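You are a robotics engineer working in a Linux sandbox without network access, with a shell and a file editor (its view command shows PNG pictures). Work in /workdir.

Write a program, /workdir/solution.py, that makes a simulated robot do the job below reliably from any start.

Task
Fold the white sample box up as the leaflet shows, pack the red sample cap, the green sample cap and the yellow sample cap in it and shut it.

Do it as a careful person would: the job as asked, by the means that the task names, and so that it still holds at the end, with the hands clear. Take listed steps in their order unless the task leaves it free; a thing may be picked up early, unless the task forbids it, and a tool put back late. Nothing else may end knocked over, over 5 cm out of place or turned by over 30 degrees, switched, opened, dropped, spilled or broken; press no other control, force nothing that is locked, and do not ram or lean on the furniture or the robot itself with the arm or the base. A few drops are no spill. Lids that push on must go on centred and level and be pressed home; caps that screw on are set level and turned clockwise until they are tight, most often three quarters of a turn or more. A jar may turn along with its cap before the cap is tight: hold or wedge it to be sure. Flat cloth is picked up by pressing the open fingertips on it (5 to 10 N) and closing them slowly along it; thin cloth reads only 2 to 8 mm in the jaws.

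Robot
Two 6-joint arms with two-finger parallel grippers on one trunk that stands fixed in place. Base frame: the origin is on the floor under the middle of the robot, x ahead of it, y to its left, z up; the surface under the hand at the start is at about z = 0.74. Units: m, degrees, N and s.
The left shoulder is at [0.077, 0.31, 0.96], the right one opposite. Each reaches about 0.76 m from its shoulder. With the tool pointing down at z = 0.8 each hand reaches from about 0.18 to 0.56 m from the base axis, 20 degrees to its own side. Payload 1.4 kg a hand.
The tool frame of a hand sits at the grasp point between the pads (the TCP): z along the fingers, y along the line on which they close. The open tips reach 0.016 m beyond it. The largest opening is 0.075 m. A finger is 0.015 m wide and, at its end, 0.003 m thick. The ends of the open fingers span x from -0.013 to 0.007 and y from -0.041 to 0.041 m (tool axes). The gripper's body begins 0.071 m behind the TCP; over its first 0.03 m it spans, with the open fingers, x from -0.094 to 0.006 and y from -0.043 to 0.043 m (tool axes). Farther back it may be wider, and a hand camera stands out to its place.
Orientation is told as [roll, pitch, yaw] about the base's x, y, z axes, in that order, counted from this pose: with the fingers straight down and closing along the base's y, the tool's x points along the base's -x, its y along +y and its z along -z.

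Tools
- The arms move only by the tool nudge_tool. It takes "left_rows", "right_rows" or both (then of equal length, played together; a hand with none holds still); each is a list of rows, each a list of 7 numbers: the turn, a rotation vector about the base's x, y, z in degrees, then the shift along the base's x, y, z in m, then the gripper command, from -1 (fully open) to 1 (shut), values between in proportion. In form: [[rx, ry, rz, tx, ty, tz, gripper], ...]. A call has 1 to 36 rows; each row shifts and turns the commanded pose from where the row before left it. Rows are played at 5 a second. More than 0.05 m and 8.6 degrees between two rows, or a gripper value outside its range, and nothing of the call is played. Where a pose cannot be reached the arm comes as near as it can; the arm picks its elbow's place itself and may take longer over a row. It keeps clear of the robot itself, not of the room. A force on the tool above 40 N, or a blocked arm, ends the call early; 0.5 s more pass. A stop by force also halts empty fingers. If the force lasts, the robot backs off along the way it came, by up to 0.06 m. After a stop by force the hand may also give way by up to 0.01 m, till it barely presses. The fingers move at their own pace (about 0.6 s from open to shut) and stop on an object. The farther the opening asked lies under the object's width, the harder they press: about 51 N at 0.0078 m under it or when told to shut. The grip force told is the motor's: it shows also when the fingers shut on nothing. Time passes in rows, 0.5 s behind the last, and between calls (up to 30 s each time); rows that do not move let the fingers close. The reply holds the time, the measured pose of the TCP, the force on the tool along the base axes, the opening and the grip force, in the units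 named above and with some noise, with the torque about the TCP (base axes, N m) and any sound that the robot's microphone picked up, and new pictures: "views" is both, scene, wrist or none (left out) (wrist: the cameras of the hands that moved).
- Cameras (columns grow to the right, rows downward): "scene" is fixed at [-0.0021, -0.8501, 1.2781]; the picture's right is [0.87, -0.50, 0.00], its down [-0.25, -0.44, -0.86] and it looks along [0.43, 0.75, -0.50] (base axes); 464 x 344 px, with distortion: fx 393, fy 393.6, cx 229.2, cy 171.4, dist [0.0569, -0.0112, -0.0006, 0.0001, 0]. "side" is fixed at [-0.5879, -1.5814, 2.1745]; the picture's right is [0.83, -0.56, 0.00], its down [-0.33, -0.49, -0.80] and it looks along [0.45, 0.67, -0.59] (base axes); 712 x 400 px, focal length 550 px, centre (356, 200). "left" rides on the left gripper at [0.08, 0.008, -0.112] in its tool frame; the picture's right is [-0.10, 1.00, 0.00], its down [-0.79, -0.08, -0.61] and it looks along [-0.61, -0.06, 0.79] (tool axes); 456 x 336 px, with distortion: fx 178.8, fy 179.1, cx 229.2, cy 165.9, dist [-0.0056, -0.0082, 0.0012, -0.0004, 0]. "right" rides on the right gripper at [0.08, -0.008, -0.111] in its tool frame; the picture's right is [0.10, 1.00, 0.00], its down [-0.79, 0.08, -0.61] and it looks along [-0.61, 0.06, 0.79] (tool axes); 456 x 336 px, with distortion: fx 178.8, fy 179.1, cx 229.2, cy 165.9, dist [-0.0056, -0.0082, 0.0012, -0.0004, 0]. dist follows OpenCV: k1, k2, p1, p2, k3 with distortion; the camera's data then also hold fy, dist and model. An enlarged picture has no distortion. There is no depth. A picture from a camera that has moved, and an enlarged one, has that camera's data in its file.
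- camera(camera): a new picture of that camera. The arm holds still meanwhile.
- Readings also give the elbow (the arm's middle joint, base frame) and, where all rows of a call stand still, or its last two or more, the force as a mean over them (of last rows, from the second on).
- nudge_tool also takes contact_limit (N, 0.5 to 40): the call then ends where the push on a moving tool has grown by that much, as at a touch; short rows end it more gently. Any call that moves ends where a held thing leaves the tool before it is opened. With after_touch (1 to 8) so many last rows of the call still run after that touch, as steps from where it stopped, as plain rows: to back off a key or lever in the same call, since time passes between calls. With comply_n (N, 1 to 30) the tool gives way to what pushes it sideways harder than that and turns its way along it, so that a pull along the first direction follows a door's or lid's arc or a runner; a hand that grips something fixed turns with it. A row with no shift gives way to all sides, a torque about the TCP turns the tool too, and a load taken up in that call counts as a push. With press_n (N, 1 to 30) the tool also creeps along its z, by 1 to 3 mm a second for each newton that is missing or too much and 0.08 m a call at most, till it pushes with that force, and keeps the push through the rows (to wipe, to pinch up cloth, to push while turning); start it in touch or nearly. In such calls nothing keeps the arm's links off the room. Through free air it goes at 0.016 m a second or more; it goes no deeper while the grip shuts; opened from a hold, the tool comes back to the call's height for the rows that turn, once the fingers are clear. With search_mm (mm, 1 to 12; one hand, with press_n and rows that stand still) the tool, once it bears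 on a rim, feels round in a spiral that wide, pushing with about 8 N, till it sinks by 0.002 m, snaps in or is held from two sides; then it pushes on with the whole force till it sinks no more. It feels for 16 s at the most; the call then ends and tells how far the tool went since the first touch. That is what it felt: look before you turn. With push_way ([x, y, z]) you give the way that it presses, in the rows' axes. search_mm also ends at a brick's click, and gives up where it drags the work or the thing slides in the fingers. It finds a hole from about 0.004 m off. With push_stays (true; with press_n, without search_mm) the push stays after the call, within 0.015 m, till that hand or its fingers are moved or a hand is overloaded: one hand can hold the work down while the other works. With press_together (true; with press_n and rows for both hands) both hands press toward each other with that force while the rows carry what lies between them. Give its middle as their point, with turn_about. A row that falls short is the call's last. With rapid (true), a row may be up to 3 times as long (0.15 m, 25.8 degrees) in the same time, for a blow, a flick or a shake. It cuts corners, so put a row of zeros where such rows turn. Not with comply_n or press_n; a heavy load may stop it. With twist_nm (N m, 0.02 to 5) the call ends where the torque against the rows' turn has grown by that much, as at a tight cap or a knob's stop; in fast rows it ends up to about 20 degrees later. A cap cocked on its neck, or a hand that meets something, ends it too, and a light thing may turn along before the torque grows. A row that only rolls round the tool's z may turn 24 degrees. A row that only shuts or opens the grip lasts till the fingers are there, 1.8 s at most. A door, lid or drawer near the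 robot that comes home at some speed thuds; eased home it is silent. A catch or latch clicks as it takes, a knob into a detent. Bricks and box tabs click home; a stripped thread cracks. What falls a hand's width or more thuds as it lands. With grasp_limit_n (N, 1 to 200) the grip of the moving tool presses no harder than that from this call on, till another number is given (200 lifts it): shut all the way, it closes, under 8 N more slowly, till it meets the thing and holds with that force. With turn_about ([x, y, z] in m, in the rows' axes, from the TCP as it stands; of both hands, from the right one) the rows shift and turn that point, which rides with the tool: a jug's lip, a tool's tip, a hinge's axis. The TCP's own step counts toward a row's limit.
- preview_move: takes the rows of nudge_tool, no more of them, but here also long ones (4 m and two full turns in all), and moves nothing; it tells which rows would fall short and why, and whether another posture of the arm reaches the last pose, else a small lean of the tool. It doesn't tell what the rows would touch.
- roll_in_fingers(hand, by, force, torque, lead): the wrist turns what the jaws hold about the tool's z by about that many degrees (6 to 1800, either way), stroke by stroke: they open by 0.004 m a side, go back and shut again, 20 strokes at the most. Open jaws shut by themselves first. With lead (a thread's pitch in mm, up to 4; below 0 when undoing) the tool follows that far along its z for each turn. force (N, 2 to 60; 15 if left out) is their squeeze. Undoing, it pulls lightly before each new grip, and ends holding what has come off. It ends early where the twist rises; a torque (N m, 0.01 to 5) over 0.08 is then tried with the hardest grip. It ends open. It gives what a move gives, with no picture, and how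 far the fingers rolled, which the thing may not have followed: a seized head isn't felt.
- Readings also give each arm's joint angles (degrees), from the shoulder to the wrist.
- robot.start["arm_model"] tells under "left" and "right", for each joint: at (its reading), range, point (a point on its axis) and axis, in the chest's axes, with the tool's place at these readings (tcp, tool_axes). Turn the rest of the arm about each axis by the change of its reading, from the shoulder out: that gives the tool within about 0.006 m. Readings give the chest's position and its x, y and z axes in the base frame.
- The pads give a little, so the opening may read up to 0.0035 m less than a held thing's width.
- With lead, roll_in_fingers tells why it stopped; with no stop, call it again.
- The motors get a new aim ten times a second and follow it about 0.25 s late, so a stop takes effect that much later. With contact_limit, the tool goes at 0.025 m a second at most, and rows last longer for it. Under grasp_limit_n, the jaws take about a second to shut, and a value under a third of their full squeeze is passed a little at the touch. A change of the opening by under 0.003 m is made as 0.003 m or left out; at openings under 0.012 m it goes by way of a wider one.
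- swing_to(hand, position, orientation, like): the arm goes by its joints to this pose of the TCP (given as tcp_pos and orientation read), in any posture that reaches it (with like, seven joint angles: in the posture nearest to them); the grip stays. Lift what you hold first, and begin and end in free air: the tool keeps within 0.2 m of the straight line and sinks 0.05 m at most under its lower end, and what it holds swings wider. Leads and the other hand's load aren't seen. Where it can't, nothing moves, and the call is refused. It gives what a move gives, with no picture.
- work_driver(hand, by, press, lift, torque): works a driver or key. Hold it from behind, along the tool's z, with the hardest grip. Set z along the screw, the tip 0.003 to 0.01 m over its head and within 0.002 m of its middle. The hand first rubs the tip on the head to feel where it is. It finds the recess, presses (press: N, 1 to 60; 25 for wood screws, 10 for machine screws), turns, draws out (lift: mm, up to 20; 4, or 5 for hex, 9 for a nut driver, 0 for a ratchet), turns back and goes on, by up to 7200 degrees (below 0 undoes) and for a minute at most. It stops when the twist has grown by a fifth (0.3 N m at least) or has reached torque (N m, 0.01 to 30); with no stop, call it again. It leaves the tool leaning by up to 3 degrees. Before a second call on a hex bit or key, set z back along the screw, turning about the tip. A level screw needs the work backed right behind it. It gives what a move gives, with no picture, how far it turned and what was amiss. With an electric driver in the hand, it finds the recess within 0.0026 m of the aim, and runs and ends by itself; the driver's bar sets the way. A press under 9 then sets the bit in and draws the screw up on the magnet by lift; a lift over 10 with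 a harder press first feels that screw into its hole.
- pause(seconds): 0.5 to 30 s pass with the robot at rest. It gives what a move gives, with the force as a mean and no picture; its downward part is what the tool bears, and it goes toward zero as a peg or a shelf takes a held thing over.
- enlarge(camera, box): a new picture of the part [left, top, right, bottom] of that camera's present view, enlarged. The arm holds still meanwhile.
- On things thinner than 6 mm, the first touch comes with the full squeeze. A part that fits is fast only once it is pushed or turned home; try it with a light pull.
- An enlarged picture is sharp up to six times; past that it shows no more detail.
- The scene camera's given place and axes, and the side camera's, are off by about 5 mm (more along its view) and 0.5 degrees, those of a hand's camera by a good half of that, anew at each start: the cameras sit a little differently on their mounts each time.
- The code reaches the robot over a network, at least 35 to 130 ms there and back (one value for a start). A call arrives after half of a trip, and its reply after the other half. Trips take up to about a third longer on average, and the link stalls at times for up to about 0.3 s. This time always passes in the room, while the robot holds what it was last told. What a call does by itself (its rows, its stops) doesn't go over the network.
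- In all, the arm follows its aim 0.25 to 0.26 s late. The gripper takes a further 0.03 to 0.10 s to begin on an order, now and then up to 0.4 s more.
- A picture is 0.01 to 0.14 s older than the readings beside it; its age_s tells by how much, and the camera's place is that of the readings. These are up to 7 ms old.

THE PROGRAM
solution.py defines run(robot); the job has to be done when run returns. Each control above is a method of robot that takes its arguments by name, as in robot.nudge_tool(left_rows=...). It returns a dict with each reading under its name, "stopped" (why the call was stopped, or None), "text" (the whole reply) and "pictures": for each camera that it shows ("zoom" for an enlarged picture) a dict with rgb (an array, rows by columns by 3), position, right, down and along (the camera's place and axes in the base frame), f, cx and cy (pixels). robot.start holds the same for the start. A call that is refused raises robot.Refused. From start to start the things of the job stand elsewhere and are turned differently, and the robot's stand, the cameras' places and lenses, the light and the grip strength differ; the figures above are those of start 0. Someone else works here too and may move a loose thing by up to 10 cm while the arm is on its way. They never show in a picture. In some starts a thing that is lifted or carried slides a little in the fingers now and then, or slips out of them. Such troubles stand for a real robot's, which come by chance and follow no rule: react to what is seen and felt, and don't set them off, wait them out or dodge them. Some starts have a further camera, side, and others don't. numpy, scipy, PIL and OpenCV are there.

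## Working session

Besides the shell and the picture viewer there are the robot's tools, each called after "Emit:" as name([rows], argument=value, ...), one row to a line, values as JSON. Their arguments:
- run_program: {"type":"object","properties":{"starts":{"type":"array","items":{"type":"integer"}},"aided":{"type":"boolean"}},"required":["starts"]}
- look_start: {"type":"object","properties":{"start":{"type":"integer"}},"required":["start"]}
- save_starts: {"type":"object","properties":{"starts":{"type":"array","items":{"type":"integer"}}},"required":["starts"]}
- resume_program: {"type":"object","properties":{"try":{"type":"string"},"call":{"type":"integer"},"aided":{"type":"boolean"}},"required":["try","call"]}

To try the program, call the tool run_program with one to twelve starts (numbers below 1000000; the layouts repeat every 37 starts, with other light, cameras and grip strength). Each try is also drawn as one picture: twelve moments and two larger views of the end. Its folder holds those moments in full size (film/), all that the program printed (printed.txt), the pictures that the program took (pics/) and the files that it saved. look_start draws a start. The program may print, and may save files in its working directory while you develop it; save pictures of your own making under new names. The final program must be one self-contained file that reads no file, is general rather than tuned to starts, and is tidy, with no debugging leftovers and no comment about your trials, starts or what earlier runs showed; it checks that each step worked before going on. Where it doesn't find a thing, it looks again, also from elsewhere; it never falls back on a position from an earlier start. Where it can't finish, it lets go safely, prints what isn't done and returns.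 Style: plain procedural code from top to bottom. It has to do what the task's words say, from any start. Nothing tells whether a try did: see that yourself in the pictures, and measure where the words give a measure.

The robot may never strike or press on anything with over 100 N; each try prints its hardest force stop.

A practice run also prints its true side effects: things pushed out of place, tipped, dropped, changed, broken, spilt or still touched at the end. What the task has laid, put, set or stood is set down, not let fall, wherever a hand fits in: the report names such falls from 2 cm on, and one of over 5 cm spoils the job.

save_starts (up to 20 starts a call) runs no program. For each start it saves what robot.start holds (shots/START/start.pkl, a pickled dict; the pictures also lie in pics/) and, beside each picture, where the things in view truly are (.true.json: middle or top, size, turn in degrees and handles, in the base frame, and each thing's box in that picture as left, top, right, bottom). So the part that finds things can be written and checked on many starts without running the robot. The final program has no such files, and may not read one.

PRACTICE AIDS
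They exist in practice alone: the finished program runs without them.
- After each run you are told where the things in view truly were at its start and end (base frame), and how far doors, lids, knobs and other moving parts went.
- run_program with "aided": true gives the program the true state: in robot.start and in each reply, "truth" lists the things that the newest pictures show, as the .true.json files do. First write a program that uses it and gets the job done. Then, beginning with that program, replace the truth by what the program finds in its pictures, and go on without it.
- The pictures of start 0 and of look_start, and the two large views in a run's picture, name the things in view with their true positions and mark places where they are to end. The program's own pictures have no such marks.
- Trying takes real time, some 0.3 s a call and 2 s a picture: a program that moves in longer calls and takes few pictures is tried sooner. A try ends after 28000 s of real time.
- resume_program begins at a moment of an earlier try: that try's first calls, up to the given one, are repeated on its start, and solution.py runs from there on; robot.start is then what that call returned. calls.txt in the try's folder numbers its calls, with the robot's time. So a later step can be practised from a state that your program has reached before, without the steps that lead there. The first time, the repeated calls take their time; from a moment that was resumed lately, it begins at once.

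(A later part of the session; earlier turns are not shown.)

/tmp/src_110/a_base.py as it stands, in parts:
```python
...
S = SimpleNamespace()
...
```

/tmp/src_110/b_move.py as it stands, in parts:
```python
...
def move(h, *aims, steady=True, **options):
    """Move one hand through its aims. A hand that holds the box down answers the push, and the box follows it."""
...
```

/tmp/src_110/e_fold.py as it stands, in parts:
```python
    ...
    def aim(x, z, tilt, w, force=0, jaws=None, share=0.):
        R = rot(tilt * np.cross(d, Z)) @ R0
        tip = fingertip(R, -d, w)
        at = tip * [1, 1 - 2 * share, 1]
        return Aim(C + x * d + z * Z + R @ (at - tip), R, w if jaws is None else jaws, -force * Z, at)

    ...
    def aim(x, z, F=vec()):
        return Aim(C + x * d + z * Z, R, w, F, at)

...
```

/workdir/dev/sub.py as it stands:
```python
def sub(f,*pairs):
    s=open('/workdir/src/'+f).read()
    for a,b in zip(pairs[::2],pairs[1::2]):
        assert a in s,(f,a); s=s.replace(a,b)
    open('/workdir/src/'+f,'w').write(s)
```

```bash
cd /workdir; ls; wc -l src/*; cat src/e_fold.py
```

```text
dev
pics
runs
shots
solution.py
src
start0
  182 src/a_base.py
  272 src/b_move.py
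  490 src/c_see.py
  349 src/d_table.py
  306 src/e_fold.py
  186 src/f_lid.py
   89 src/z_run.py
 1874 total


# ---------------------------------------------------------------- folding the tray

def outward(name):
    return vec(*-CARD[name].normals[0])


def known(*names):
    return not any(n in S.unknown for n in names)


def pinch(name, C, L, R0, level, top):
    """Pin the card behind a flat panel's hinge with one fingertip, pinch the panel's edge and tilt it up."""
    h, d, w = 'right', outward(name), 75

    def aim(x, z, tilt, w, force=0, jaws=None, share=0.):
        R = rot(tilt * np.cross(d, Z)) @ R0
        tip = fingertip(R, -d, w)
        at = tip * [1, 1 - 2 * share, 1]
        return Aim(C + x * d + z * Z + R @ (at - tip), R, w if jaws is None else jaws, -force * Z, at)

    x = L + 6 - w
    travel(h, aim(x, 70, level, w))
    look(h)
    settle(h, aim(x, 13, level, w), step=25)
    move(h, aim(x, 3, level, w, 2, share=0.5), step=3, wait=1)
    move(h, aim(x, 3, level, w, 21, share=0.3), wait=1)
    expect(name, 10, anywhere=(0, 40))
    move(h, aim(x, 3, level, w, 21, 0, 0.3), wait=7, grasp_limit_n=14)
    w = opening(h)
    x = (where(h, fingertip(R0, -d, w)) - C) @ d
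    forget(h)
    move(h, *[aim(x, 3, tilt, w, 21, 0) for tilt in np.linspace(-1, top, 9)], step=30, turn=5, wait=1)
    move(h, aim(x, 3, top, 75, 6), step=40, wait=1)
    move(h, aim(x - 4, 12, top, 75), aim(x - 4, 30, 10, 75), aim(x + 50, 85, 0, 75), grasp_limit_n=200)
    may_have_moved(8, 3)
    inspect(h)
    return w


def crease(name, C, L, R, top):
    """Pinch a panel until its edge stays off the table. Where the pinning fingertip slid, it gets more of the load."""
    level = -2.3
    for _ in range(4):
        if S.angle[name] >= 9 or overhangs(name, C, L):
            return
        park('left')
        release('right')
        level += 1.3 if pinch(name, C, L, R, level, top) < L + 9 else -0.8
    if S.angle[name] < 9:
        raise Mishap('a panel does not come up')


def overhangs(name, C, L):
    return apply(box_frame(), C + L * outward(name))[0] < S.edge


def can_be_lifted(name, C, L):
    """A panel's edge has to stand well out over the table's, or lie well on the table and clear of the robot."""
    x = apply(box_frame(), C + L * outward(name))[0]
    return x < S.edge - 12 or x > max(S.edge + 16, 252) or S.angle[name] > 25


def push_over(h, name, C, L, R, w, end, push, presses=(), dwell=0):
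    """Lift a panel by its edge with one finger's pad, fold it over to `end` and press the fold down.

    Once the panel is well up, the push slants toward the fingertip that holds the card, lest the card turn about it.
    """
    d, r = outward(name), L - 10
    at, along = fingertip(R, d, w), np.cross(Z, d)
    slant = np.clip((S.holding[other(h)].P - C) @ along / 200, -0.3, 0.3) * along

    def aim(x, z, F=vec()):
        return Aim(C + x * d + z * Z, R, w, F, at)

    def by_edge(angle, under, off=0., F=vec()):
        c, s = cos_sin(angle)
        return aim(L * c + 3 * s - 0.75 + off + under * R[:, 2] @ d, L * s - under, F)

    def arc(angle):
        c, s = cos_sin(angle)
        if angle > 90:
            F = np.interp(angle, [60, 160], [32, 39]) * push / r * (c * Z + s * (slant - d))
            return aim(r * c + 3 * s, 3 + r * s - 3 * c, F)
        F = np.interp(angle, [start, start + 12, 40, 60, 85], [-1, 1, 1.5, 1.5, 0]) * Z
        F += np.interp(angle, [60, 75], [1, 0.8]) * push * (np.clip((angle - 55) / 20, 0, 1) * slant - d)
        return by_edge(angle, np.interp(angle, [55, 75, 90], [12, 14, 9]), 0, F)

    c, s = cos_sin(S.angle[name])
    travel(h, aim(L * c + 12, max(80, L * s + 25)))
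    look(h)
    start, (c, s) = min(S.angle[name], 27), cos_sin(S.angle[name])
    move(h, aim(L * c + 10, L * s + 12))
    settle(h, aim(L * c + 7, max(6, L * s - 10)), step=12)
    expect(name, 0.57 * end, anywhere=(0, 130))
    if L * s < 42:
        angle = np.degrees(np.arctan2(s, c))
        under = 12 if overhangs(name, C, L) else min(12, L * s + 2)
        move(h, by_edge(angle, under, 6, -Z), step=4, wait=1)
        move(h, by_edge(angle, under, 0, -push * d - Z), step=12, wait=1)
        move(h, *map(arc, np.linspace(angle, 62, 11)[1:]), wait=1)
    trace(h, [arc(a) for a in np.linspace(end, 76, int((end - 76) / 14) + 1)[::-1] if cos_sin(a)[0] < c], gain=0.5, most=30)
    forget(h)
    for force in presses:
        z = max((where(h, at) - C)[2] - 5, 6)
        move(h, aim(2 - r, z, -force * (Z + 0.15 * d)), step=15, wait=1)
    if dwell:
        call('pause', seconds=dwell)
    back = [aim(r * c + 3, r * s + 6) for c, s in zip(*cos_sin(np.linspace(160 if presses else end, 90, 5)))]
    move(h, *back, aim(15, r + 5), aim(20, 90))


def side_hand(s, y_left, y_right):
    """The hand that folds a panel on that side of the card, and its orientation; the other one holds the card down."""
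    if s > 0:
        if not S.holding['right']:
            park('left')
        hold('right', vec(0, y_right, 3), pointing(0, (0, 25)), 25)
        return 'left', pointing(270, (0, -20), (13, 0))
    release('right')
    hold('left', vec(32, y_left, 3), pointing(0, (12, -29)), 20)
    return 'right', pointing(90, (0, 20), (-8, 0))


def fold_side(s, effort):
    name, C, L = ('side', s), vec(86.4 * s, 50), 51.6
    go_to(S.tray_spot, 25, 8, lambda: can_be_lifted(name, C, L))
    crease(name, C, L, pointing(90, (0, 10)), 27)
    h, R = side_hand(s, -52, 52)
    for t in (1, -1):
        expect(('ear', s, t), S.angle['ear', s, t], 1)
    push_over(h, name, C * [1, -s, 1], L, R, 75, 135, 5.5, (11, 19, 27 + effort), 2 + 4 * effort)
    expect(name, 90, anywhere=(0, 130))
    for t in (1, -1):
        expect(('ear', s, t), -39, anywhere=(-70, 30))
    inspect(h)


def finger_points(w):
    return np.vstack([A[:4] * t + A[4:] * (1 - t) for A in hand_parts(w)[:4] for t in np.linspace(0, 1, 8)])


def ear_hand(s, t):
    """The hand that works at a corner of the tray and its orientation there; the other one holds the floor down."""
    go_to(S.tray_spot if t > 0 else S.front_spot, 28, 10)
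    if t > 0:
        release('right')
        hold('left', vec(35, -52, 3), pointing(0, (12, -28)))
        return 'right', pointing(295, (0, 20))
    if not S.holding['right']:
        park('left')
    hold('right', vec(0, 30, 3), pointing(0, (0, 20)))
    return 'left', pointing(45, (0, -20)) if s > 0 else pointing(55, (18, -25))


def fold_ear(s, t, effort):
    """Sweep an ear round with the shut fingers, till it lies nearly against its side."""
    name, (h, upright) = ('ear', s, t), ear_hand(s, t)

    def aim(angle, more=0., force=0.):
        fingers = (finger_points(0) - TIP) @ R.T
        side = 90 - 13 * np.clip(angle / 90 - 1, 0, 1) ** 1.5
        F = panel_frames({**S.angle, ('side', s): side, name: angle})[name]
        off = (fingers[fingers[:, 2] < 22] @ F[:3, 2]).max() + more
        return Aim(apply(F, (117 * s, np.interp(angle, [-40, 30], [124, 134]) * t, -off)), R, 0, force * F[:3, 2])

    R = upright
    for _ in range(2):
        a = aim(S.angle[name], 12)
        R = eased(h, a._replace(R=upright), [a.P + 45 * Z], 21)
    travel(h, shifted(aim(S.angle[name], 12), 45 * Z))
    expect(name, S.angle[name], 6)
    look(h)
    start = S.angle[name]
    settle(h, shifted(aim(start, 12), 33 * Z), times=1)
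    move(h, aim(start, 12))
    expect(name, 90, anywhere=(-60, 130))
    expect(('side', s), 80, 8)
    angles = [*np.linspace(178, start + 10, int((178 - start) / 25) + 1)[::-1], 178]
    trace(h, [aim(a, 0, np.interp(a, [-40, 178], [0.3, 1.8 + 0.4 * effort])) for a in angles], most=30)
    if effort:
        call('pause', seconds=3 * effort)
    forget(h)
    move(h, *map(aim, np.linspace(158, 80, 4)), shifted(aim(75), 55 * Z))
    inspect(h)


def stand_side(s, effort):
    """Push a side that leans outward upright."""
    h, R = ear_hand(s, -1)
    out = Aim(vec(118 * s, -60 if s > 0 else -75, 38), R)
    travel(h, shifted(out, 50 * Z))
    expect(('side', s), 91, 5)
    move(h, out, Aim(out.P - (26 + 5 * effort) * s * X, R, F=-2.5 * s * X), wait=1)
    move(h, out, shifted(out, 55 * Z))
    look(h)


def crease_inner(effort):
    go_to(S.tray_spot, 30, 10)
    crease('inner', vec(45, -149.6), 50.4, pointing(0), 33)
    move('right', Aim(vec(0, -100, 120), pointing(0, (0, 20))), step=30)


def raise_front(effort):
    """Lift the front wall by the edge of the inner wall, so that it stays half up."""
    h, R, L = ear_hand(1, -1)[0], pointing(0, (10, 0), (0, -12)), 104
    at = fingertip(R, -Y, 60)

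    def aim(y, z, F=vec()):
        return Aim(vec(0, -91.6 - y, z), R, 60, F, at)

    def arc(angle):
        c, s = cos_sin(angle)
        F = 2.4 * min(1, (angle - 7) / 15) * vec(0, s, c) + np.interp(angle, [20, 60], [4, 0]) * vec(0, c, -s)
        return aim(L * c, L * s - np.interp(angle, [7, 45, 100], [10, 12, 25]), F)

    travel(h, aim(L + 10, 70))
    look(h)
    settle(h, aim(L + 9, 4), step=15)
    move(h, aim(L, 3, 4 * Y), step=12, wait=1)
    expect('front', 42, anywhere=(0, 80))
    expect('top', 2, 5)
    expect('inner', 15, 6)
    for first, last in ((7, 35), (35, 65), (65, 95)):
        move(h, *map(arc, np.linspace(first, last, 5)[1:]), wait=1)
        learn(h, arc(last), most=30)
    forget(h)
    move(h, aim(70, 75), aim(90, 75), aim(100, 115))
    inspect(h)


def roll_front(effort):
    """Push the front wall upright with one finger and roll the inner wall over it with the other.

    Tilting the grip on both walls shears the inner one down till its tabs click home.
    """
    h = ear_hand(1, -1)[0]

    def aim(y, z, lean, w, forward=0., up=0.):
        R = pointing(0, (15, 0), (0, -lean))
        return Aim(vec(0, y, z), R, w, vec(0, forward, up), fingertip(R, Y, w))

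    def arc(angle):
        (c, s), force = cos_sin(angle), np.interp(angle, [40, 60, 92], [0, 2.5, 4])
        return aim(-91.6 - 38 * c - 3 * s, 2 + 38 * s - 3 * c, np.interp(angle, [30, 90], [45, 60]), 0, force * s, force * c)

    travel(h, aim(-165, 110, 18, 0))
    look(h)
    move(h, aim(-195, 90, 45, 0), aim(-180, 40, 45, 0))
    settle(h, aim(-140, 18, 45, 0), times=1)
    expect('front', 52, anywhere=(20, 100))
    expect('top', 50, 15)
    expect('inner', 55, 20)
    over = [(-95, 52, 62, 19, 3.2, 1.5), (-86, 68, 62, 34, 2.6, 1.5), (-76, 82, 62, 50, 2.2, 1), (-68, 87, 60, 56, 2.2, -1),
            (-60, 81, 53, 58, 2.5, -2.5), (-55, 72, 45, 57, 2.7, -3.2), (-52, 62, 36, 54, 2.8, -3.7),
            (-51, 53, 27, 50, 3, -3.8), (-52, 44, 18, 46, 3.5, -3.5)]
    trace(h, [*map(arc, (45, 60, 75, 88)), *(aim(*p) for p in over)], most=50)
    move(h, aim(-55, 34, 10, 43, 2, -3.5), step=10)
    for force in (3, 6, 9, 12):
        move(h, aim(-57, 20, 3, 40, 0, -force), step=10, wait=1)
        if where(h)[2] < 25:
            break
    forget(h)
    clicks = S.clicks
    move(h, aim(-80, 18, 0, 12, 0, -2)._replace(w=0), steady=False, step=4, wait=5, grasp_limit_n=25)
    for z, squeeze in ((38, 25), (32, 40), (38, 14)):
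        if S.clicks == clicks:
            move(h, aim(-77, z, 10, 22), steady=False, wait=2)
            move(h, aim(-88, z, 10, 0, 1), steady=False, step=4, wait=5, grasp_limit_n=squeeze)
        for lean in (-10, -20, 10, -10, -18, -24, 0):
            if S.clicks == clicks:
                move(h, aim(-88 + 0.1 * lean, z, lean, 0, 0, -2), steady=False, turn=4, wait=1)
    move(h, aim(-72, 35, 0, 32), steady=False, wait=2, grasp_limit_n=200)
    move(h, aim(-72, 100, 0, 32))
    if S.clicks > clicks:
        expect_locked(2)
    inspect(h)


def expect_locked(doubt):
    for name, angle in (('front', 89.5), ('top', 82), ('inner', 97), (('side', 1), 90.5), (('side', -1), 90.5),
                        (('ear', 1, -1), 90), (('ear', -1, -1), 90)):
        expect(name, angle, doubt)


def front_locked():
    """Unless its tabs hold it, the front wall springs halfway back."""
    return known('front') and S.angle['front'] > 80


def go_to(spot, mm, degrees, suits=lambda: True):
    """See to it that the box is at a spot, with no cap where the hands work."""
    if not front_locked():
        for colour in caps_in_the_way():
            put_aside(colour)
    for moves_left in (3, 2, 1, 0):
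        if is_at(spot, mm, degrees) and suits():
            return
        if moves_left and front_locked():
            carry(spot)
        elif moves_left:
            for goal in stations(spot)[1:]:
                drag(goal)
    raise Mishap('the box did not get to its place')
```

```bash
cd /workdir; cat src/z_run.py; cat dev/hook.py; cat dev/build.py
```

```text
# ---------------------------------------------------------------- the job

def begin(robot):
    S.__dict__.clear()
    S.robot, S.reading, S.clicks = robot, robot.start, 0
    S.arm = {h: arm_model(robot.start, h) for h in HANDS}
    S.sent = {h: (read_pose(h), 75) for h in HANDS}
    S.bias = {h: np.zeros(6) for h in HANDS}
    S.holding, S.held_at, S.lost = dict.fromkeys(HANDS), None, dict.fromkeys(HANDS, False)
    S.mount, S.mounts_seen = {}, {h: [] for h in HANDS}
    S.estimate = np.r_[400, 0, 180, TABLE_Z, np.zeros(48)].astype(float)
    S.cov = np.diag(np.r_[100, 100, 30, 6, ARM_SPREAD, ARM_SPREAD] ** 2)
    S.angle, S.doubt, S.unknown = dict.fromkeys(HINGES, 0.), dict.fromkeys(HINGES, 0.), {}
    S.edge, S.caps = 0, {}


def recover():
    """Free both hands and see afresh where the box and the caps are."""
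    back_off()
    y = S.estimate[1]
    views = [overlook('left', 330), overlook('right', np.clip(y - 60, -330, -80)), overlook('right', -380),
             overlook('left', np.clip(y + 150, 0, 200))]
    if not find_box(views):
        raise Mishap('the box is not seen')
    see_caps(views)


def achieve(what, done, action, *arguments, tries=5, needed=True):
    """Do a step, with more effort each time, until its result is seen."""
    upset = False
    for effort in range(tries + 1):
        try:
            if upset:
                recover()
            upset = False
            if done():
                return
            if effort < tries:
                action(*arguments, min(effort, 2))
        except Mishap as trouble:
            print('Trouble before %s: %s' % (what, trouble))
            upset = True
    if needed or upset:
        raise Failed('could not see to it that ' + what)


def folded(name, least):
    return lambda: known(name) and S.angle[name] >= least


def clear_caps():
    achieve('the caps are out of the way', lambda: not caps_in_the_way(), lambda _: put_aside(caps_in_the_way()[0]), tries=8)


def do_job():
    survey()
    clear_caps()
    achieve('the card lies where it is folded', lambda: is_at(S.tray_spot, 12, 4), lambda _: go_to(S.tray_spot, 12, 4))
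    for s in (1, -1):
        achieve('a side is up', folded(('side', s), 87.5), fold_side, s)
    for s in (-1, 1):
        achieve('a back ear is in', folded(('ear', s, 1), 78), fold_ear, s, 1)
    achieve('the inner wall is off the table', folded('inner', 9), crease_inner)
    for s in (-1, 1):
        achieve('a front ear is in', folded(('ear', s, -1), 84), fold_ear, s, -1)
    for s in (1, -1):
        achieve('a side is upright', folded(('side', s), 85), stand_side, s, tries=2, needed=False)
    achieve('the front wall is up', folded('front', 30), raise_front)
    achieve('the tabs are locked', front_locked, roll_front)
    expect_locked(0)
    achieve('the tray stands by the caps', lambda: is_at(S.packing_spot, 25, 10), lambda _: go_to(S.packing_spot, 25, 10))
    for colour in COLOURS:
        achieve('the %s cap is packed' % colour, lambda: is_packed(colour), pack, colour, tries=6)
    for s in (1, -1):
        achieve('a wing is up', folded(('wing', s), 90), fold_wing, s)
    achieve('the flap is up', folded('flap', 48), fold_flap)
    achieve('the lid is shut', lambda: known('back', 'lid') and lid_angle() > 173, shut_lid, tries=4)


def run(robot):
    begin(robot)
    try:
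        do_job()
        print('The box is folded, packed and shut.')
    except (Failed, Mishap) as trouble:
        print('The job is not finished:', trouble)
    back_off()


# ================================================================ DEV HOOK (not part of the final program)
import pickle as _pk, sys as _sys, time as _time, os as _os, traceback as _tb
np.set_printoptions(suppress=True, linewidth=220)
D = SimpleNamespace(n=0, truth=None, log=open('log.txt', 'w'), ck={}, views=[], step=0, rows=[])
def P_(*a): print(*a); L_(*a)
def L_(*a): print(*a, file=D.log); D.log.flush()
_SHORT = {('side', 1): 'rs', ('side', -1): 'ls', ('ear', 1, -1): 'rfe', ('ear', 1, 1): 'rbe', ('ear', -1, -1): 'lfe', ('ear', -1, 1): 'lbe',
          'front': 'fw', 'top': 'wt', 'inner': 'iw', 'back': 'bw', 'lid': 'l', 'flap': 'lf', ('wing', 1): 'rlw', ('wing', -1): 'llw'}
def _truth(r):
    if 'truth' not in r: return None
    L = r['truth'] if isinstance(r['truth'], list) else r['truth']['things']
    return {''.join(w[0] for w in t['name'].replace('white sample box', '').split()) if 'white sample box' in t['name'] else t['name']: t for t in L}
def _stack():
    return '/'.join(f.name for f in _tb.extract_stack()[:-2] if f.name in globals() and f.name[0] != '_' and f.name not in ('run', 'do_job', 'achieve', 'call', 'play', 'move'))
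_call = call
def call(name, **kw):
    r = _call(name, **kw); D.n += 1
    D.rows.append((D.n, name, _stack(), {k: v for k, v in kw.items()}, {k: v for k, v in r.items() if k not in ('pictures', 'text', 'truth')}, S.estimate.copy(), dict(S.angle), dict(S.sent)))
    if 'truth' in r: D.truth = _truth(r)
    if r.get('stopped'): L_('#%d STOP' % D.n, _stack(), r['stopped'][:90])
    for k in r:
        if 'heard' in k: (L_ if 'click' in r[k] else P_)('#%d HEARD' % D.n, _stack(), r[k])
        if 'reach' in k: L_('#%d REACH' % D.n, _stack(), k[:50], str(r[k])[:110])
    if name == 'swing_to': L_('  #%d SWING' % D.n, _stack(), kw['hand'][0], ((np.array(r[kw['hand'] + '_tcp_pos']) - kw['position']) * 1000).round(0))
    if name == 'nudge_tool':
        L_('  #%d' % D.n, _stack(), *['%s %s w%.0f F%s' % (h[0], where(h).round(0), opening(h), (np.array(r[h + '_contact_force']) @ box_frame()[:3, :3]).round(0)) for h in HANDS if h + '_rows' in kw])
    return r
_learn = learn
def learn(h, a, *k, **kw):
    L_('     lag', h[0], (a.P - where(h, a.at)).round(1), 'aim', a.P.round(0)); return _learn(h, a, *k, **kw)
def state(T=None):
    out = 'box %.0f,%.0f,%.0f' % (*S.estimate[:2], S.estimate[2] % 360)
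    if T and '' in T: out += ' (%.0f,%.0f,%.0f)' % (*np.array(T['']['centre'][:2]) * 1000, T['']['yaw'] % 360)
    for n, k in _SHORT.items():
        t = T.get(k, {}).get('now') if T else None
        if abs(S.angle[n]) > 1 or n in S.unknown or (t is not None and abs(t) > 1):
            out += ' %s=%.0f%s%s' % (k, S.angle[n], '?' * (n in S.unknown), '' if t is None or abs(t - S.angle[n]) < 2.5 else '(%.0f)' % t)
    return out
_make_view = make_view
def make_view(h, picture):
    v = _make_view(h, picture); v.truth = D.truth; v.n = D.n; v.picture = picture; v.reading = {k: x for k, x in S.reading.items() if k not in ('pictures', 'text', 'truth')}
    D.views.append(dict(n=D.n, h=h, picture={k: x for k, x in picture.items() if k != 'rgb'} | dict(png=cv2.imencode('.png', picture['rgb'])[1]), reading=v.reading, truth=D.truth, stack=_stack(), S=_snap())); return v
_best_fit = best_fit
def best_fit(*a, **k):
    D.fit = _best_fit(*a, **k); return D.fit
_absorb = absorb
def absorb(view, *a):
    ok = _absorb(view, *a); L_('#%d SEE' % view.n, view.h[0], _stack(), 'ok' if ok else 'NO', '%d/%.2f' % (D.fit.hits, D.fit.share), state(view.truth)); return ok
_see_caps = see_caps
def see_caps(views):
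    seen = _see_caps(views); T = views[-1].truth or {}
    L_('#%d CAPS' % D.n, *['%s %s%s' % (c, S.caps[c].round(0), (np.array(T[c + ' sample cap']['centre'][:2]) * 1000).round(0) if c + ' sample cap' in T else '') for c in seen]); return seen
def _snap(): return _pk.dumps({k: v for k, v in S.__dict__.items() if k not in ('robot', 'reading', 'holding', 'bare')} | dict(holding={h: a and tuple(a) for h, a in S.holding.items()}))
_achieve = achieve
def achieve(what, done, action, *a, **k):
    D.step += 1
    if D.step < FROM_STEP: return
    if D.step > LAST_STEP: raise SystemExit
    D.ck[D.step] = dict(n=D.n, S=_snap(), bare=S.bare, reading={k: x for k, x in S.reading.items() if k not in ('pictures', 'text', 'truth')})
    n = D.n; L_('==== step', D.step, 'call', D.n, what); count = [0]
    def act(*x): count[0] += 1; return action(*x)
    try: _achieve(what, done, act, *a, **k)
    finally:
        L_('%d@%d %s x%d:' % (D.step, n, what, count[0]), state(D.truth))
        if VERBOSE: print('%d@%d %s x%d:' % (D.step, n, what, count[0]), state(D.truth))
        elif count[0] > 1: print('%d@%d x%d' % (D.step, n, count[0]))
_survey = survey
def survey():
    if FROM_STEP: return
    _survey(); (P_ if VERBOSE else L_)('edge %.0f right %.0f' % (S.edge, S.right_end), S.tray_spot, S.lid_spot, state(D.truth), {c: m.round(0).tolist() for c, m in S.caps.items()})
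_begin = begin
def begin(robot):
    if not FROM_STEP:
        D.truth = _truth(robot.start); return _begin(robot)
    k = _pk.load(open('/workdir/runs/%s/ck.pkl' % FROM_RUN, 'rb')); D.ck = {i: v for i, v in k.items() if i < FROM_STEP or FROM_STEP < 0}
    k = k[FROM_STEP] if FROM_STEP > 0 else dict([v for v in _pk.load(open('/workdir/runs/%s/views.pkl' % FROM_RUN, 'rb')) if v['n'] == -FROM_STEP][0], bare=k[max(k)]['bare'])
    S.__dict__.update(_pk.loads(k['S'])); S.holding = {h: a and Aim(*a) for h, a in S.holding.items()}
    S.robot, S.reading, S.bare, D.n = robot, k['reading'], k['bare'], k['n']
    S.__dict__.setdefault('lost', dict.fromkeys(HANDS, True)); S.__dict__.setdefault('front_spot', vec(S.tray_spot[0], -115, 180))
_run = run
def run(robot):
    try: _run(robot)
    except SystemExit: pass
    finally:
        _pk.dump(D.ck, open('ck.pkl', 'wb')); _pk.dump(D.rows, open('rows.pkl', 'wb')); _pk.dump(D.views, open('views.pkl', 'wb'))
        P_('calls', D.n, 'clock', S.reading['clock'])
import builtins; _print = builtins.print
def print(*a, **k):
    if not k and str(a[0])[:7] in ('Trouble', 'While b', 'The job'): a = ('#%d' % D.n, ' '.join(map(str, a))[:130]); _print(*a, file=D.log)
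    _print(*a, **k)
def T_(tag=''):
    call('camera', camera='scene'); P_(tag, ' '.join('%s%s F%s' % (h[0], where(h).round(0), (np.array(S.reading[h + '_contact_force']) @ box_frame()[:3, :3]).round(0)) for h in HANDS).replace('. ', ' ').replace('.]', ']').replace('  ', ' ').replace('  ', ' '),
       '(%.0f,%.0f,%.1f)' % (*np.array(D.truth['']['centre'][:2]) * 1000, D.truth['']['yaw'] % 360), *['%s=%.0f' % (k, D.truth[k]['now']) for k in _SHORT.values() if k in D.truth and abs(D.truth[k].get('now', 0)) > 1])
"""build.py [final] | [last=N] [from=RUN:STEP|RUN:vCALL] [quiet] [extra=file]"""
import sys,glob,pickle
src=''.join(open(f).read() for f in sorted(glob.glob('/workdir/src/*.py')))
A=dict((a.split('=')+[1])[:2] for a in sys.argv[1:])
if 'final' not in A:
    run,step=A.get('from',':0').split(':')
    if run:
        run=glob.glob('/workdir/runs/'+(run.replace('.','_start') if '.' in run else run+'*'))[0].split('/')[-1]
        if step[0]=='v': print('resume',run,'call',step[1:]); step='-'+step[1:]
        else: print('resume',run,'call',pickle.load(open('/workdir/runs/%s/ck.pkl'%run,'rb'))[int(step)]['n'])
    src+='\nFROM_RUN,FROM_STEP,LAST_STEP,VERBOSE=%r,%s,%s,%s\n'%(run,step,A.get('last',99),'quiet' not in A)+open('/workdir/dev/hook.py').read()
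    if 'extra' in A: src+=open(A['extra']).read()
compile(src,'solution.py','exec'); open('/workdir/solution.py','w').write(src)
```

```bash
cd /workdir; cat src/b_move.py
```

```text
# ---------------------------------------------------------------- motion

# An aim puts the tool's point `at` on P with the orientation R (box frame), the jaws at w, pushing with F.
Aim = namedtuple('Aim', 'P R w F at', defaults=(0, vec(), TIP))


def pointing(camera, *leans):
    """Fingers down with the camera toward that azimuth of the box; then the body leans toward (x, y), pair by pair."""
    R = rot((camera + 180) * Z) @ POINTING_DOWN
    for x, y in leans:
        R = rot((-y, x, 0)) @ R
    return R


def fingertip(R, toward, w):
    """The tip of the finger that lies toward the given direction."""
    return TIP + np.sign(R[:, 1] @ toward) * w / 2 * Y


def shifted(a, d):
    return a._replace(P=a.P + d, F=vec())


def wanted_pose(a):
    return box_frame() @ frame(a.R, a.P - a.R @ a.at)


def in_reach(h, a, elbow=33):
    T = wanted_pose(a)
    q, miss = inverse(h, T @ inv(true_pose(h, T, inverse(h, T)[0])) @ T)
    return miss < 1 and q[2] > elbow and np.abs(q[:, None] - S.arm[h].range).min() > 4


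def trunk_gap(a):
    """How far the hand and its camera keep off the plate that carries the arms."""
    P = apply(wanted_pose(a), np.vstack(hand_parts(75) + [CAMERA_BODY]))
    return np.hypot(np.maximum(P[:, 0] - 150, 0), np.maximum(P[:, 2] - 860, 0)).min()


def eased(h, a, also=(), most=30):
    """The aim's orientation, leant toward the shoulder as far as the reach asks."""
    d = unit((apply(inv(box_frame()), S.arm[h].points[0]) - a.P) * [1, 1, 0])
    for lean in np.arange(0, most + 1, 3):
        R = rot(lean * np.cross(Z, d)) @ a.R
        if all(in_reach(h, a._replace(P=P, R=R)) for P in (a.P, *also)):
            break
    return R


def springs(h, q, a):
    """The joints' deflection that makes an aim's force, and the share of it at which the arm isn't taken for blocked."""
    now, points, axes = forward(h, q)
    J = np.cross(axes, apply(now, a.at) - points)
    give = J @ box_frame()[:3, :3] @ a.F / STIFFNESS
    return np.degrees(give), 68 / max(norm(give @ J) - 2.7 * norm(a.F), 68)


def unstretched(h, T, at):
    """The elbow must keep off its stop, so the hand leans about its point `at` toward the shoulder, or else falls short."""
    P = apply(T, at)
    inward = unit((S.arm[h].points[0] - P) * [1, 1, 0])
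    spare = np.clip(MOST_LEAN + 1 - np.degrees(np.arccos(np.clip(-T[2, 2], -1, 1))), 0, 20)
    for more in range(36):
        nearer = frame(p=max(more - spare, 0) * inward) @ turn_about(P, min(more, spare) * np.cross(Z, inward)) @ T
        q, miss = inverse(h, nearer)
        if q[2] > (25 if miss < 1 else 45):
            break
    return nearer


def command(h, a):
    """The pose to command for an aim, and the jaws' opening."""
    T = wanted_pose(a)
    q, _ = inverse(h, T)
    give, share = springs(h, q, a)
    T = forward(h, q + share * give)[0] @ inv(forward(h, q)[0]) @ T @ inv(true_pose(h, T, q)) @ T
    return unstretched(h, frame(p=S.bias[h][:3]) @ turn_about(apply(T, a.at), S.bias[h][3:]) @ T, a.at), a.w


def call(name, **arguments):
    try:
        reply = getattr(S.robot, name)(**arguments)
    except S.robot.Refused as refusal:
        raise Mishap(str(refusal))
    if 'left_tcp_pos' in reply:
        S.reading = reply
    S.clicks += sum(str(v).count('click') for k, v in reply.items() if 'sound' in k or 'heard' in k)
    return reply


def part_way(A, B, t):
    return frame(rot(t * rotvec(B @ inv(A))) @ A[:3, :3], A[:3, 3] + t * (B - A)[:3, 3])


def steps_to(h, goals, step, turn):
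    out, last = [], S.sent[h][0]
    for T, w in goals:
        n = max(1, int(np.ceil(max(norm((T - last)[:3, 3]) / step, norm(rotvec(T @ inv(last))) / turn) - 1e-6)))
        out += [(part_way(last, T, i / n), w) for i in range(1, n + 1)]
        last = T
    return out


def row_between(A, B, w):
    return [float(v) for v in (*rotvec(B @ inv(A)), *(B - A)[:3, 3] / 1000, np.clip(1 - w / 37.5, -1, 1))]


def play(goals, step=20, turn=8, wait=0, **options):
    """Send commanded poses as rows, the hands in step. A row that falls short ends its call; the rest is sent anew."""
    paths = {h: steps_to(h, G, step, turn) for h, G in goals.items()}
    n = max(map(len, paths.values())) + wait
    paths = {h: path + path[-1:] * (n - len(path)) for h, path in paths.items()}
    for _ in range(n // 36 + 4):
        poses = {h: [S.sent[h]] + steps_to(h, path[:36], 49, 8.5)[:36] for h, path in paths.items()}
        count = max(map(len, poses.values())) - 1
        poses = {h: P + P[-1:] * (count + 1 - len(P)) for h, P in poses.items()}
        rows = {h + '_rows': [row_between(A, B, w) for (A, _), (B, w) in zip(P, P[1:])] for h, P in poses.items()}
        reply = call('nudge_tool', **rows, **options)
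        short = {h: re.search(r'row (\d+):.*?short by ([\d.]+) m and ([\d.]+)', str(v)) for h in paths
                 for k, v in reply.items() if k.startswith(h + ' hand out of reach')}
        count = min([count] + [int(m[1]) for m in short.values() if m])
        for h, P in poses.items():
            (A, _), (B, w) = P[count - 1:count + 1]
            if short.get(h):
                missed = (1000 * float(short[h][2]) + 3 * float(short[h][3])) / (
                    norm((B - A)[:3, 3]) + 3 * norm(rotvec(B @ inv(A))) + 0.1)
                B = part_way(B, A, min(missed, 1))
            S.sent[h] = read_pose(h) if reply.get('stopped') else B, w
            S.lost[h] |= bool(reply.get('stopped') or short.get(h))
        if reply.get('stopped'):
            raise Mishap(reply['stopped'])
        paths = {h: path[count:] for h, path in paths.items()}
        if not any(paths.values()):
            return
    raise Mishap('an arm cannot get to where it is wanted')


def take_stock(h):
    """In free air a hand stands where it was sent. Where the sum of its rows is in doubt, it is sent there by its joints."""
    T, (sent, w) = read_pose(h), S.sent[h]
    if S.lost[h] or norm((T - sent)[:3, 3]) > 9 or norm(rotvec(T @ inv(sent))) > 3:
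        angles = Rotation.from_matrix(sent[:3, :3] @ POINTING_DOWN).as_euler('xyz', degrees=True)
        S.sent[h] = T, w
        if norm((T - sent)[:3, 3]) > 45:
            raise Mishap('the %s hand is held up' % h)
        reply = call('swing_to', hand=h, position=(sent[:3, 3] / 1000).tolist(), orientation=angles.tolist(),
                     like=list(S.reading[h + '_joint angles']))
        if reply.get('stopped'):
            raise Mishap(reply['stopped'])
        S.sent[h], S.lost[h] = (sent, w), False


def move(h, *aims, steady=True, **options):
    """Move one hand through its aims. A hand that holds the box down answers the push, and the box follows it."""
    goals, o = {h: [command(h, a) for a in aims]}, other(h)
    if S.holding[o] and steady:
        goals[o] = [holding_command(o, -0.8 * aims[-1].F)]
    play(goals, **options)
    if S.holding[o]:
        now = apply(box_frame(), where(o))
        S.estimate[:2] += (now - S.held_at)[:2]
        S.held_at = now


def learn(h, a, gain=1., most=60):
    """Take the hand's lag behind an aim into its later commands."""
    T, B = hand_in_box(h), box_frame()[:3, :3]
    e = a.P - apply(T, a.at)
    S.bias[h] = S.bias[h] + gain * np.r_[B @ e, B @ rotvec(a.R @ T[:3, :3].T)]
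    S.bias[h][:3] *= min(1, most / max(norm(S.bias[h][:3]), 1e-6))
    S.bias[h][3:] = np.clip(S.bias[h][3:], -12, 12)
    return norm(e)


def forget(h):
    S.bias[h] = np.zeros(6)


def settle(h, a, times=2, step=15):
    for i in range(times):
        move(h, a, step=step, wait=1)
        miss = learn(h, a, 0.7 if i else 1)
        if miss > 25:
            raise Mishap('the %s hand is held up' % h)
        if miss < 1.5:
            break


def trace(h, aims, gain=0.7, most=40, step=15, limit=28, **options):
    for a in aims:
        move(h, a, step=step, turn=5, wait=1, **options)
        if learn(h, a, gain, most) > limit:
            raise Mishap('the %s hand is held up' % h)


def lowest(T):
    return apply(T, np.vstack(hand_parts(40) + [CAMERA_BODY]))[:, 2].min() - S.estimate[3]


def travel(h, a, clear=75):
    """Go through free air by the joints, with the hand kept above everything on the table."""
    forget(h)
    start, (goal, w) = S.sent[h][0], command(h, a)
    q0, q1 = inverse(h, start)[0], inverse(h, goal)[0]
    wrists = forward(h, q0)[1][3], forward(h, q1)[1][3]
    n = int(max(np.abs(q1 - q0).max() / 7, norm((goal - start)[:3, 3]) / 35)) + 1
    path = [start]
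    for t in np.arange(1, n) / n:
        T, points, _ = forward(h, q0 + t * (q1 - q0))
        path.append(frame(p=(1 - t) * wrists[0] + t * wrists[1] - points[3]) @ T)
    path = [unstretched(h, frame(p=max(0, clear - lowest(T)) * Z) @ T, TIP) for T in path + [goal]]
    play({h: [(T, w) for T in path + [goal]]}, step=40, turn=8.4, wait=1)
    take_stock(h)


def from_table(P, R):
    """An aim given in the robot's base frame, with heights above the table."""
    B = inv(box_frame())
    return Aim(apply(B, P + S.estimate[3] * Z), B[:3, :3] @ R)


def park(h, clear=75):
    release(h)
    a = from_table(vec(280, 380 if h == 'left' else -380, 200), POINTING_DOWN)
    if norm(where(h) - a.P) > 30:
        travel(h, a._replace(w=75), clear)


def holding_command(h, side=vec()):
    q, _ = inverse(h, wanted_pose(S.holding[h]))
    for share in np.arange(1, 0.3, -0.05):
        a = S.holding[h]._replace(F=side * [1, 1, 0] + share * S.holding[h].F)
        if springs(h, q, a)[1] == 1:
            break
    return command(h, a)


def hold(h, P, R, force=18):
    """Press the card down on the table with the shut fingertips."""
    if S.holding[h] and norm(S.holding[h].P - P) < 1:
        return
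    release(h)
    a = Aim(P, eased(h, Aim(P, R), [P + 70 * Z]), F=-force * Z)
    travel(h, shifted(a, 70 * Z))
    look(h)
    move(h, shifted(a, 8 * Z), step=25)
    move(h, a._replace(F=-2 * Z), step=4, wait=1)
    S.holding[h] = a
    play({h: [holding_command(h)]}, step=25, wait=1)
    S.held_at = apply(box_frame(), where(h))


def release(h):
    a, S.holding[h] = S.holding[h], None
    if a:
        move(h, shifted(a, 0), shifted(a, 85 * Z), step=25)


def back_off():
    """Stop pushing, let go, and lift both hands straight up."""
    S.holding = dict.fromkeys(HANDS)
    for h in HANDS:
        T, w = read_pose(h), opening(h)
        if w > 1 and S.reading[h + '_grasp_force'] > 3:
            w = min(75, w + 18)
        forget(h)
        try:
            play({h: [(T, w)]}, step=30, wait=3, grasp_limit_n=200)
            play({h: [(unstretched(h, frame(p=max(0, 90 - lowest(T)) * Z) @ T, TIP), w)]}, step=15, wait=1)
        except Mishap as trouble:
            print('While backing off:', trouble)
```

```bash
cd /workdir; cat dev/x6.py; echo ------; cat dev/x9.py; echo -----; diff /tmp/src_101/e_fold.py src/e_fold.py; cat dev/lg.sh; ls runs | tail -30
```

```text
_play0 = play
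def play(*a, **k):
    _play0(*a, **k)
    st=_stack()
    if st.endswith(('roll_front','roll_front/trace')) and where('left')[1] > -135 and where('left')[2] < 95:
        call('camera', camera='scene'); T=D.truth
        P_(' '.join(map(str,['#%d' % D.n, where('left').round(0), 'w%.0f' % opening('left'), 'F', (np.array(S.reading['left_contact_force']) @ box_frame()[:3, :3]).round(0), '|', *['%.0f' % T[k]['now'] if k in T else '-' for k in ('fw','wt','iw','rs','ls','rfe','lfe')], 'click' * (S.clicks > D.c0)])).replace('. ',' ').replace('.]',']').replace('  ',' ').replace('  ',' '))
_rf = roll_front
def roll_front(e):
    D.c0 = S.clicks; _rf(e); raise SystemExit
------
def show(tag=''):
    call('camera', camera='scene'); T=D.truth
    P_(' '.join(map(str,['#%d' % D.n, tag, where('left').round(0), 'w%.0f' % opening('left'), 'F', (np.array(S.reading['left_contact_force']) @ box_frame()[:3, :3]).round(0), '|', *['%.0f' % T[k]['now'] if k in T else '-' for k in ('fw','wt','iw')], 'click' * (S.clicks > D.c0)])).replace('. ',' ').replace('.]',']').replace('  ',' ').replace('  ',' '))
def do_job():
    h = ear_hand(1, -1)[0]; D.c0 = S.clicks
    def aim(y, z, lean, w, forward=0., up=0.):
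        R = pointing(0, (15, 0), (0, -lean))
        return Aim(vec(0, y, z), R, w, vec(0, forward, up), fingertip(R, Y, w))
    def arc(angle):
        (c, s), force = cos_sin(angle), np.interp(angle, [40, 60, 92], [0, 2.5, 4])
        return aim(-91.6 - 38 * c - 3 * s, 2 + 38 * s - 3 * c, np.interp(angle, [30, 90], [45, 60]), 0, force * s, force * c)
    travel(h, aim(-165, 110, 18, 0))
    look(h)
    move(h, aim(-195, 90, 45, 0), aim(-180, 40, 45, 0))
    settle(h, aim(-140, 18, 45, 0), times=1)
    over = [(-95, 52, 62, 19, 3.2, 1.5), (-86, 68, 62, 34, 2.6, 1.5), (-76, 82, 62, 50, 2.2, 1), (-68, 87, 60, 56, 2.2, -1),
            (-60, 81, 53, 58, 2.5, -2.5), (-55, 72, 45, 57, 2.7, -3.2), (-52, 62, 36, 54, 2.8, -3.7),
            (-51, 53, 27, 50, 3, -3.8), (-52, 44, 18, 46, 3.5, -3.5)]
    trace(h, [*map(arc, (45, 60, 75, 88)), *(aim(*p) for p in over)], most=50)
    show('rolled')
    forget(h)
    for z, squeeze, leans in ((38, 25, (0, -10, -20, -28, 10, -10, -20, -28)), (30, 40, (0, -10, -20, -28))):
        move(h, aim(-70, z, 10, 26, 2, 0), wait=2, grasp_limit_n=squeeze); show('open')
        move(h, aim(-88, z, 10, 0, 1, 0), steady=False, step=4, wait=5, grasp_limit_n=squeeze); show('shut')
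        for lean in leans:
            move(h, aim(-88 + 0.1 * lean, z, lean, 0, 0, -2), steady=False, turn=4, wait=1); show(lean)
            if S.clicks > D.c0: break
        if S.clicks > D.c0: break
    raise SystemExit
-----
235c235,238
<     """Push the front wall upright with one finger, roll the inner wall over it with the other, and work the tabs home."""
---
>     """Push the front wall upright with one finger and roll the inner wall over it with the other.
> 
>     Tilting the grip on both walls shears the inner one down till its tabs click home.
>     """
264,266c267,272
<     for squeeze in (25, 14, 35):
<         move(h, aim(-80, 18, 0, 12, 0, -2)._replace(w=0), steady=False, step=4, wait=5, grasp_limit_n=squeeze)
<         for lean in (-8, 10, -10, 10, -12, 8, -15, 0):
---
>     move(h, aim(-80, 18, 0, 12, 0, -2)._replace(w=0), steady=False, step=4, wait=5, grasp_limit_n=25)
>     for z, squeeze in ((38, 25), (32, 40), (38, 14)):
>         if S.clicks == clicks:
>             move(h, aim(-77, z, 10, 22), steady=False, wait=2)
>             move(h, aim(-88, z, 10, 0, 1), steady=False, step=4, wait=5, grasp_limit_n=squeeze)
>         for lean in (-10, -20, 10, -10, -18, -24, 0):
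268,272c274,275
<                 move(h, aim(-86, 15, lean, 0, 0, -2), steady=False, turn=4, wait=1)
<         if S.clicks > clicks:
<             break
<         move(h, aim(-77, 15, 0, 20, 0, -4), steady=False, wait=3)
<     move(h, aim(-72, 18, 0, 32), steady=False, wait=2, grasp_limit_n=200)
---
>                 move(h, aim(-88 + 0.1 * lean, z, lean, 0, 0, -2), steady=False, turn=4, wait=1)
>     move(h, aim(-72, 35, 0, 32), steady=False, wait=2, grasp_limit_n=200)
#!/bin/bash
# lg.sh RUN[.START] from to [grep]: log lines between two call numbers
r=${1/./_start}; [[ $1 == *.* ]] || r="$r*"
awk -v a=$2 -v b=$3 '{ if (match($0,/#[0-9]+/)) n=substr($0,RSTART+1,RLENGTH-1)+0; if (n>=a && n<=b) print }' /workdir/runs/$r/log.txt | grep -E "${4:-.}" | sed -E 's/  */ /g; s/\. / /g; s/\.\]/]/g; s/\[ /[/g; s/-0([] ])/0\1/g; s/[a-z_]+\/([a-z_]+\/[a-z_]+\/[a-z_]+)/\1/; s/hand out of reach, approached as far as the a?//' | cut -c1-${W:-150}
093_start8
094_start4
095_start13
096_start13
097_start13
098_start10
098_start16
098_start24
098_start33
098_start4
098_start8
099_start24
100_start24
101_start24
102_start24
103_start8
104_start8
105_start16
106_start16
107_start16
108_start16
109_start16
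110_start11
110_start12
110_start15
110_start17
110_start2
110_start5
110_start6
110_start9
```

```bash
cd /workdir; cat > /tmp/edit1.py <<'EOF'
exec(open('/workdir/dev/sub.py').read())
sub('/workdir/src/e_fold.py',
'''    move(h, aim(-80, 18, 0, 12, 0, -2)._replace(w=0), steady=False, step=4, wait=5, grasp_limit_n=25)
    for z, squeeze in ((38, 25), (32, 40), (38, 14)):
        if S.clicks == clicks:
            move(h, aim(-77, z, 10, 22), steady=False, wait=2)
            move(h, aim(-88, z, 10, 0, 1), steady=False, step=4, wait=5, grasp_limit_n=squeeze)
        for lean in (-10, -20, 10, -10, -18, -24, 0):
            if S.clicks == clicks:
                move(h, aim(-88 + 0.1 * lean, z, lean, 0, 0, -2), steady=False, turn=4, wait=1)
    move(h, aim(-72, 35, 0, 32), steady=False, wait=2, grasp_limit_n=200)
''',
'''    for z, squeeze in ((15, 25), (38, 25), (15, 14), (32, 40), (15, 35)):
        if z < 20:
            move(h, aim(-80, 18, 0, 12, 0, -2)._replace(w=0), steady=False, step=4, wait=5, grasp_limit_n=squeeze)
            strokes = [aim(-86, z, lean, 0, 0, -2) for lean in (-8, 10, -10, 10, -12, 8, -15, 0)]
        else:
            move(h, aim(-77, z, 10, 22), steady=False, wait=2)
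            move(h, aim(-88, z, 10, 0, 1), steady=False, step=4, wait=5, grasp_limit_n=squeeze)
            strokes = [aim(-88 + 0.1 * lean, z, lean, 0, 0, -2) for lean in (-10, -20, 10, -10, -18, -24, 0)]
        for a in strokes:
            if S.clicks == clicks:
                move(h, a, steady=False, turn=4, wait=1)
        if S.clicks > clicks:
            break
        move(h, aim(-77, z, 0, 20, 0, -4), steady=False, wait=3)
    move(h, aim(-72, z, 0, 32), steady=False, wait=2, grasp_limit_n=200)
''')
EOF
python3 /tmp/edit1.py; python3 dev/build.py from=110.2:13 extra=dev/x6.py
```

```text
resume 110_start2 call 309Traceback (most recent call last):
  File "/tmp/edit1.py", line 2, in <module>
    sub('/workdir/src/e_fold.py',
    ~~~^^^^^^^^^^^^^^^^^^^^^^^^^^
    '''    move(h, aim(-80, 18, 0, 12, 0, -2)._replace(w=0), steady=False, step=4, wait=5, grasp_limit_n=25)
    ^^^^^^^^^^^^^^^^^^^^^^^^^^^^^^^^^^^^^^^^^^^^^^^^^^^^^^^^^^^^^^^^^^^^^^^^^^^^^^^^^^^^^^^^^^^^^^^^^^^^^^^^
    ...<23 lines>...
        move(h, aim(-72, z, 0, 32), steady=False, wait=2, grasp_limit_n=200)
        ^^^^^^^^^^^^^^^^^^^^^^^^^^^^^^^^^^^^^^^^^^^^^^^^^^^^^^^^^^^^^^^^^^^^
    ''')
    ^^^^
  File "<string>", line 2, in sub
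FileNotFoundError: [Errno 2] No such file or directory: '/workdir/src//workdir/src/e_fold.py'
```

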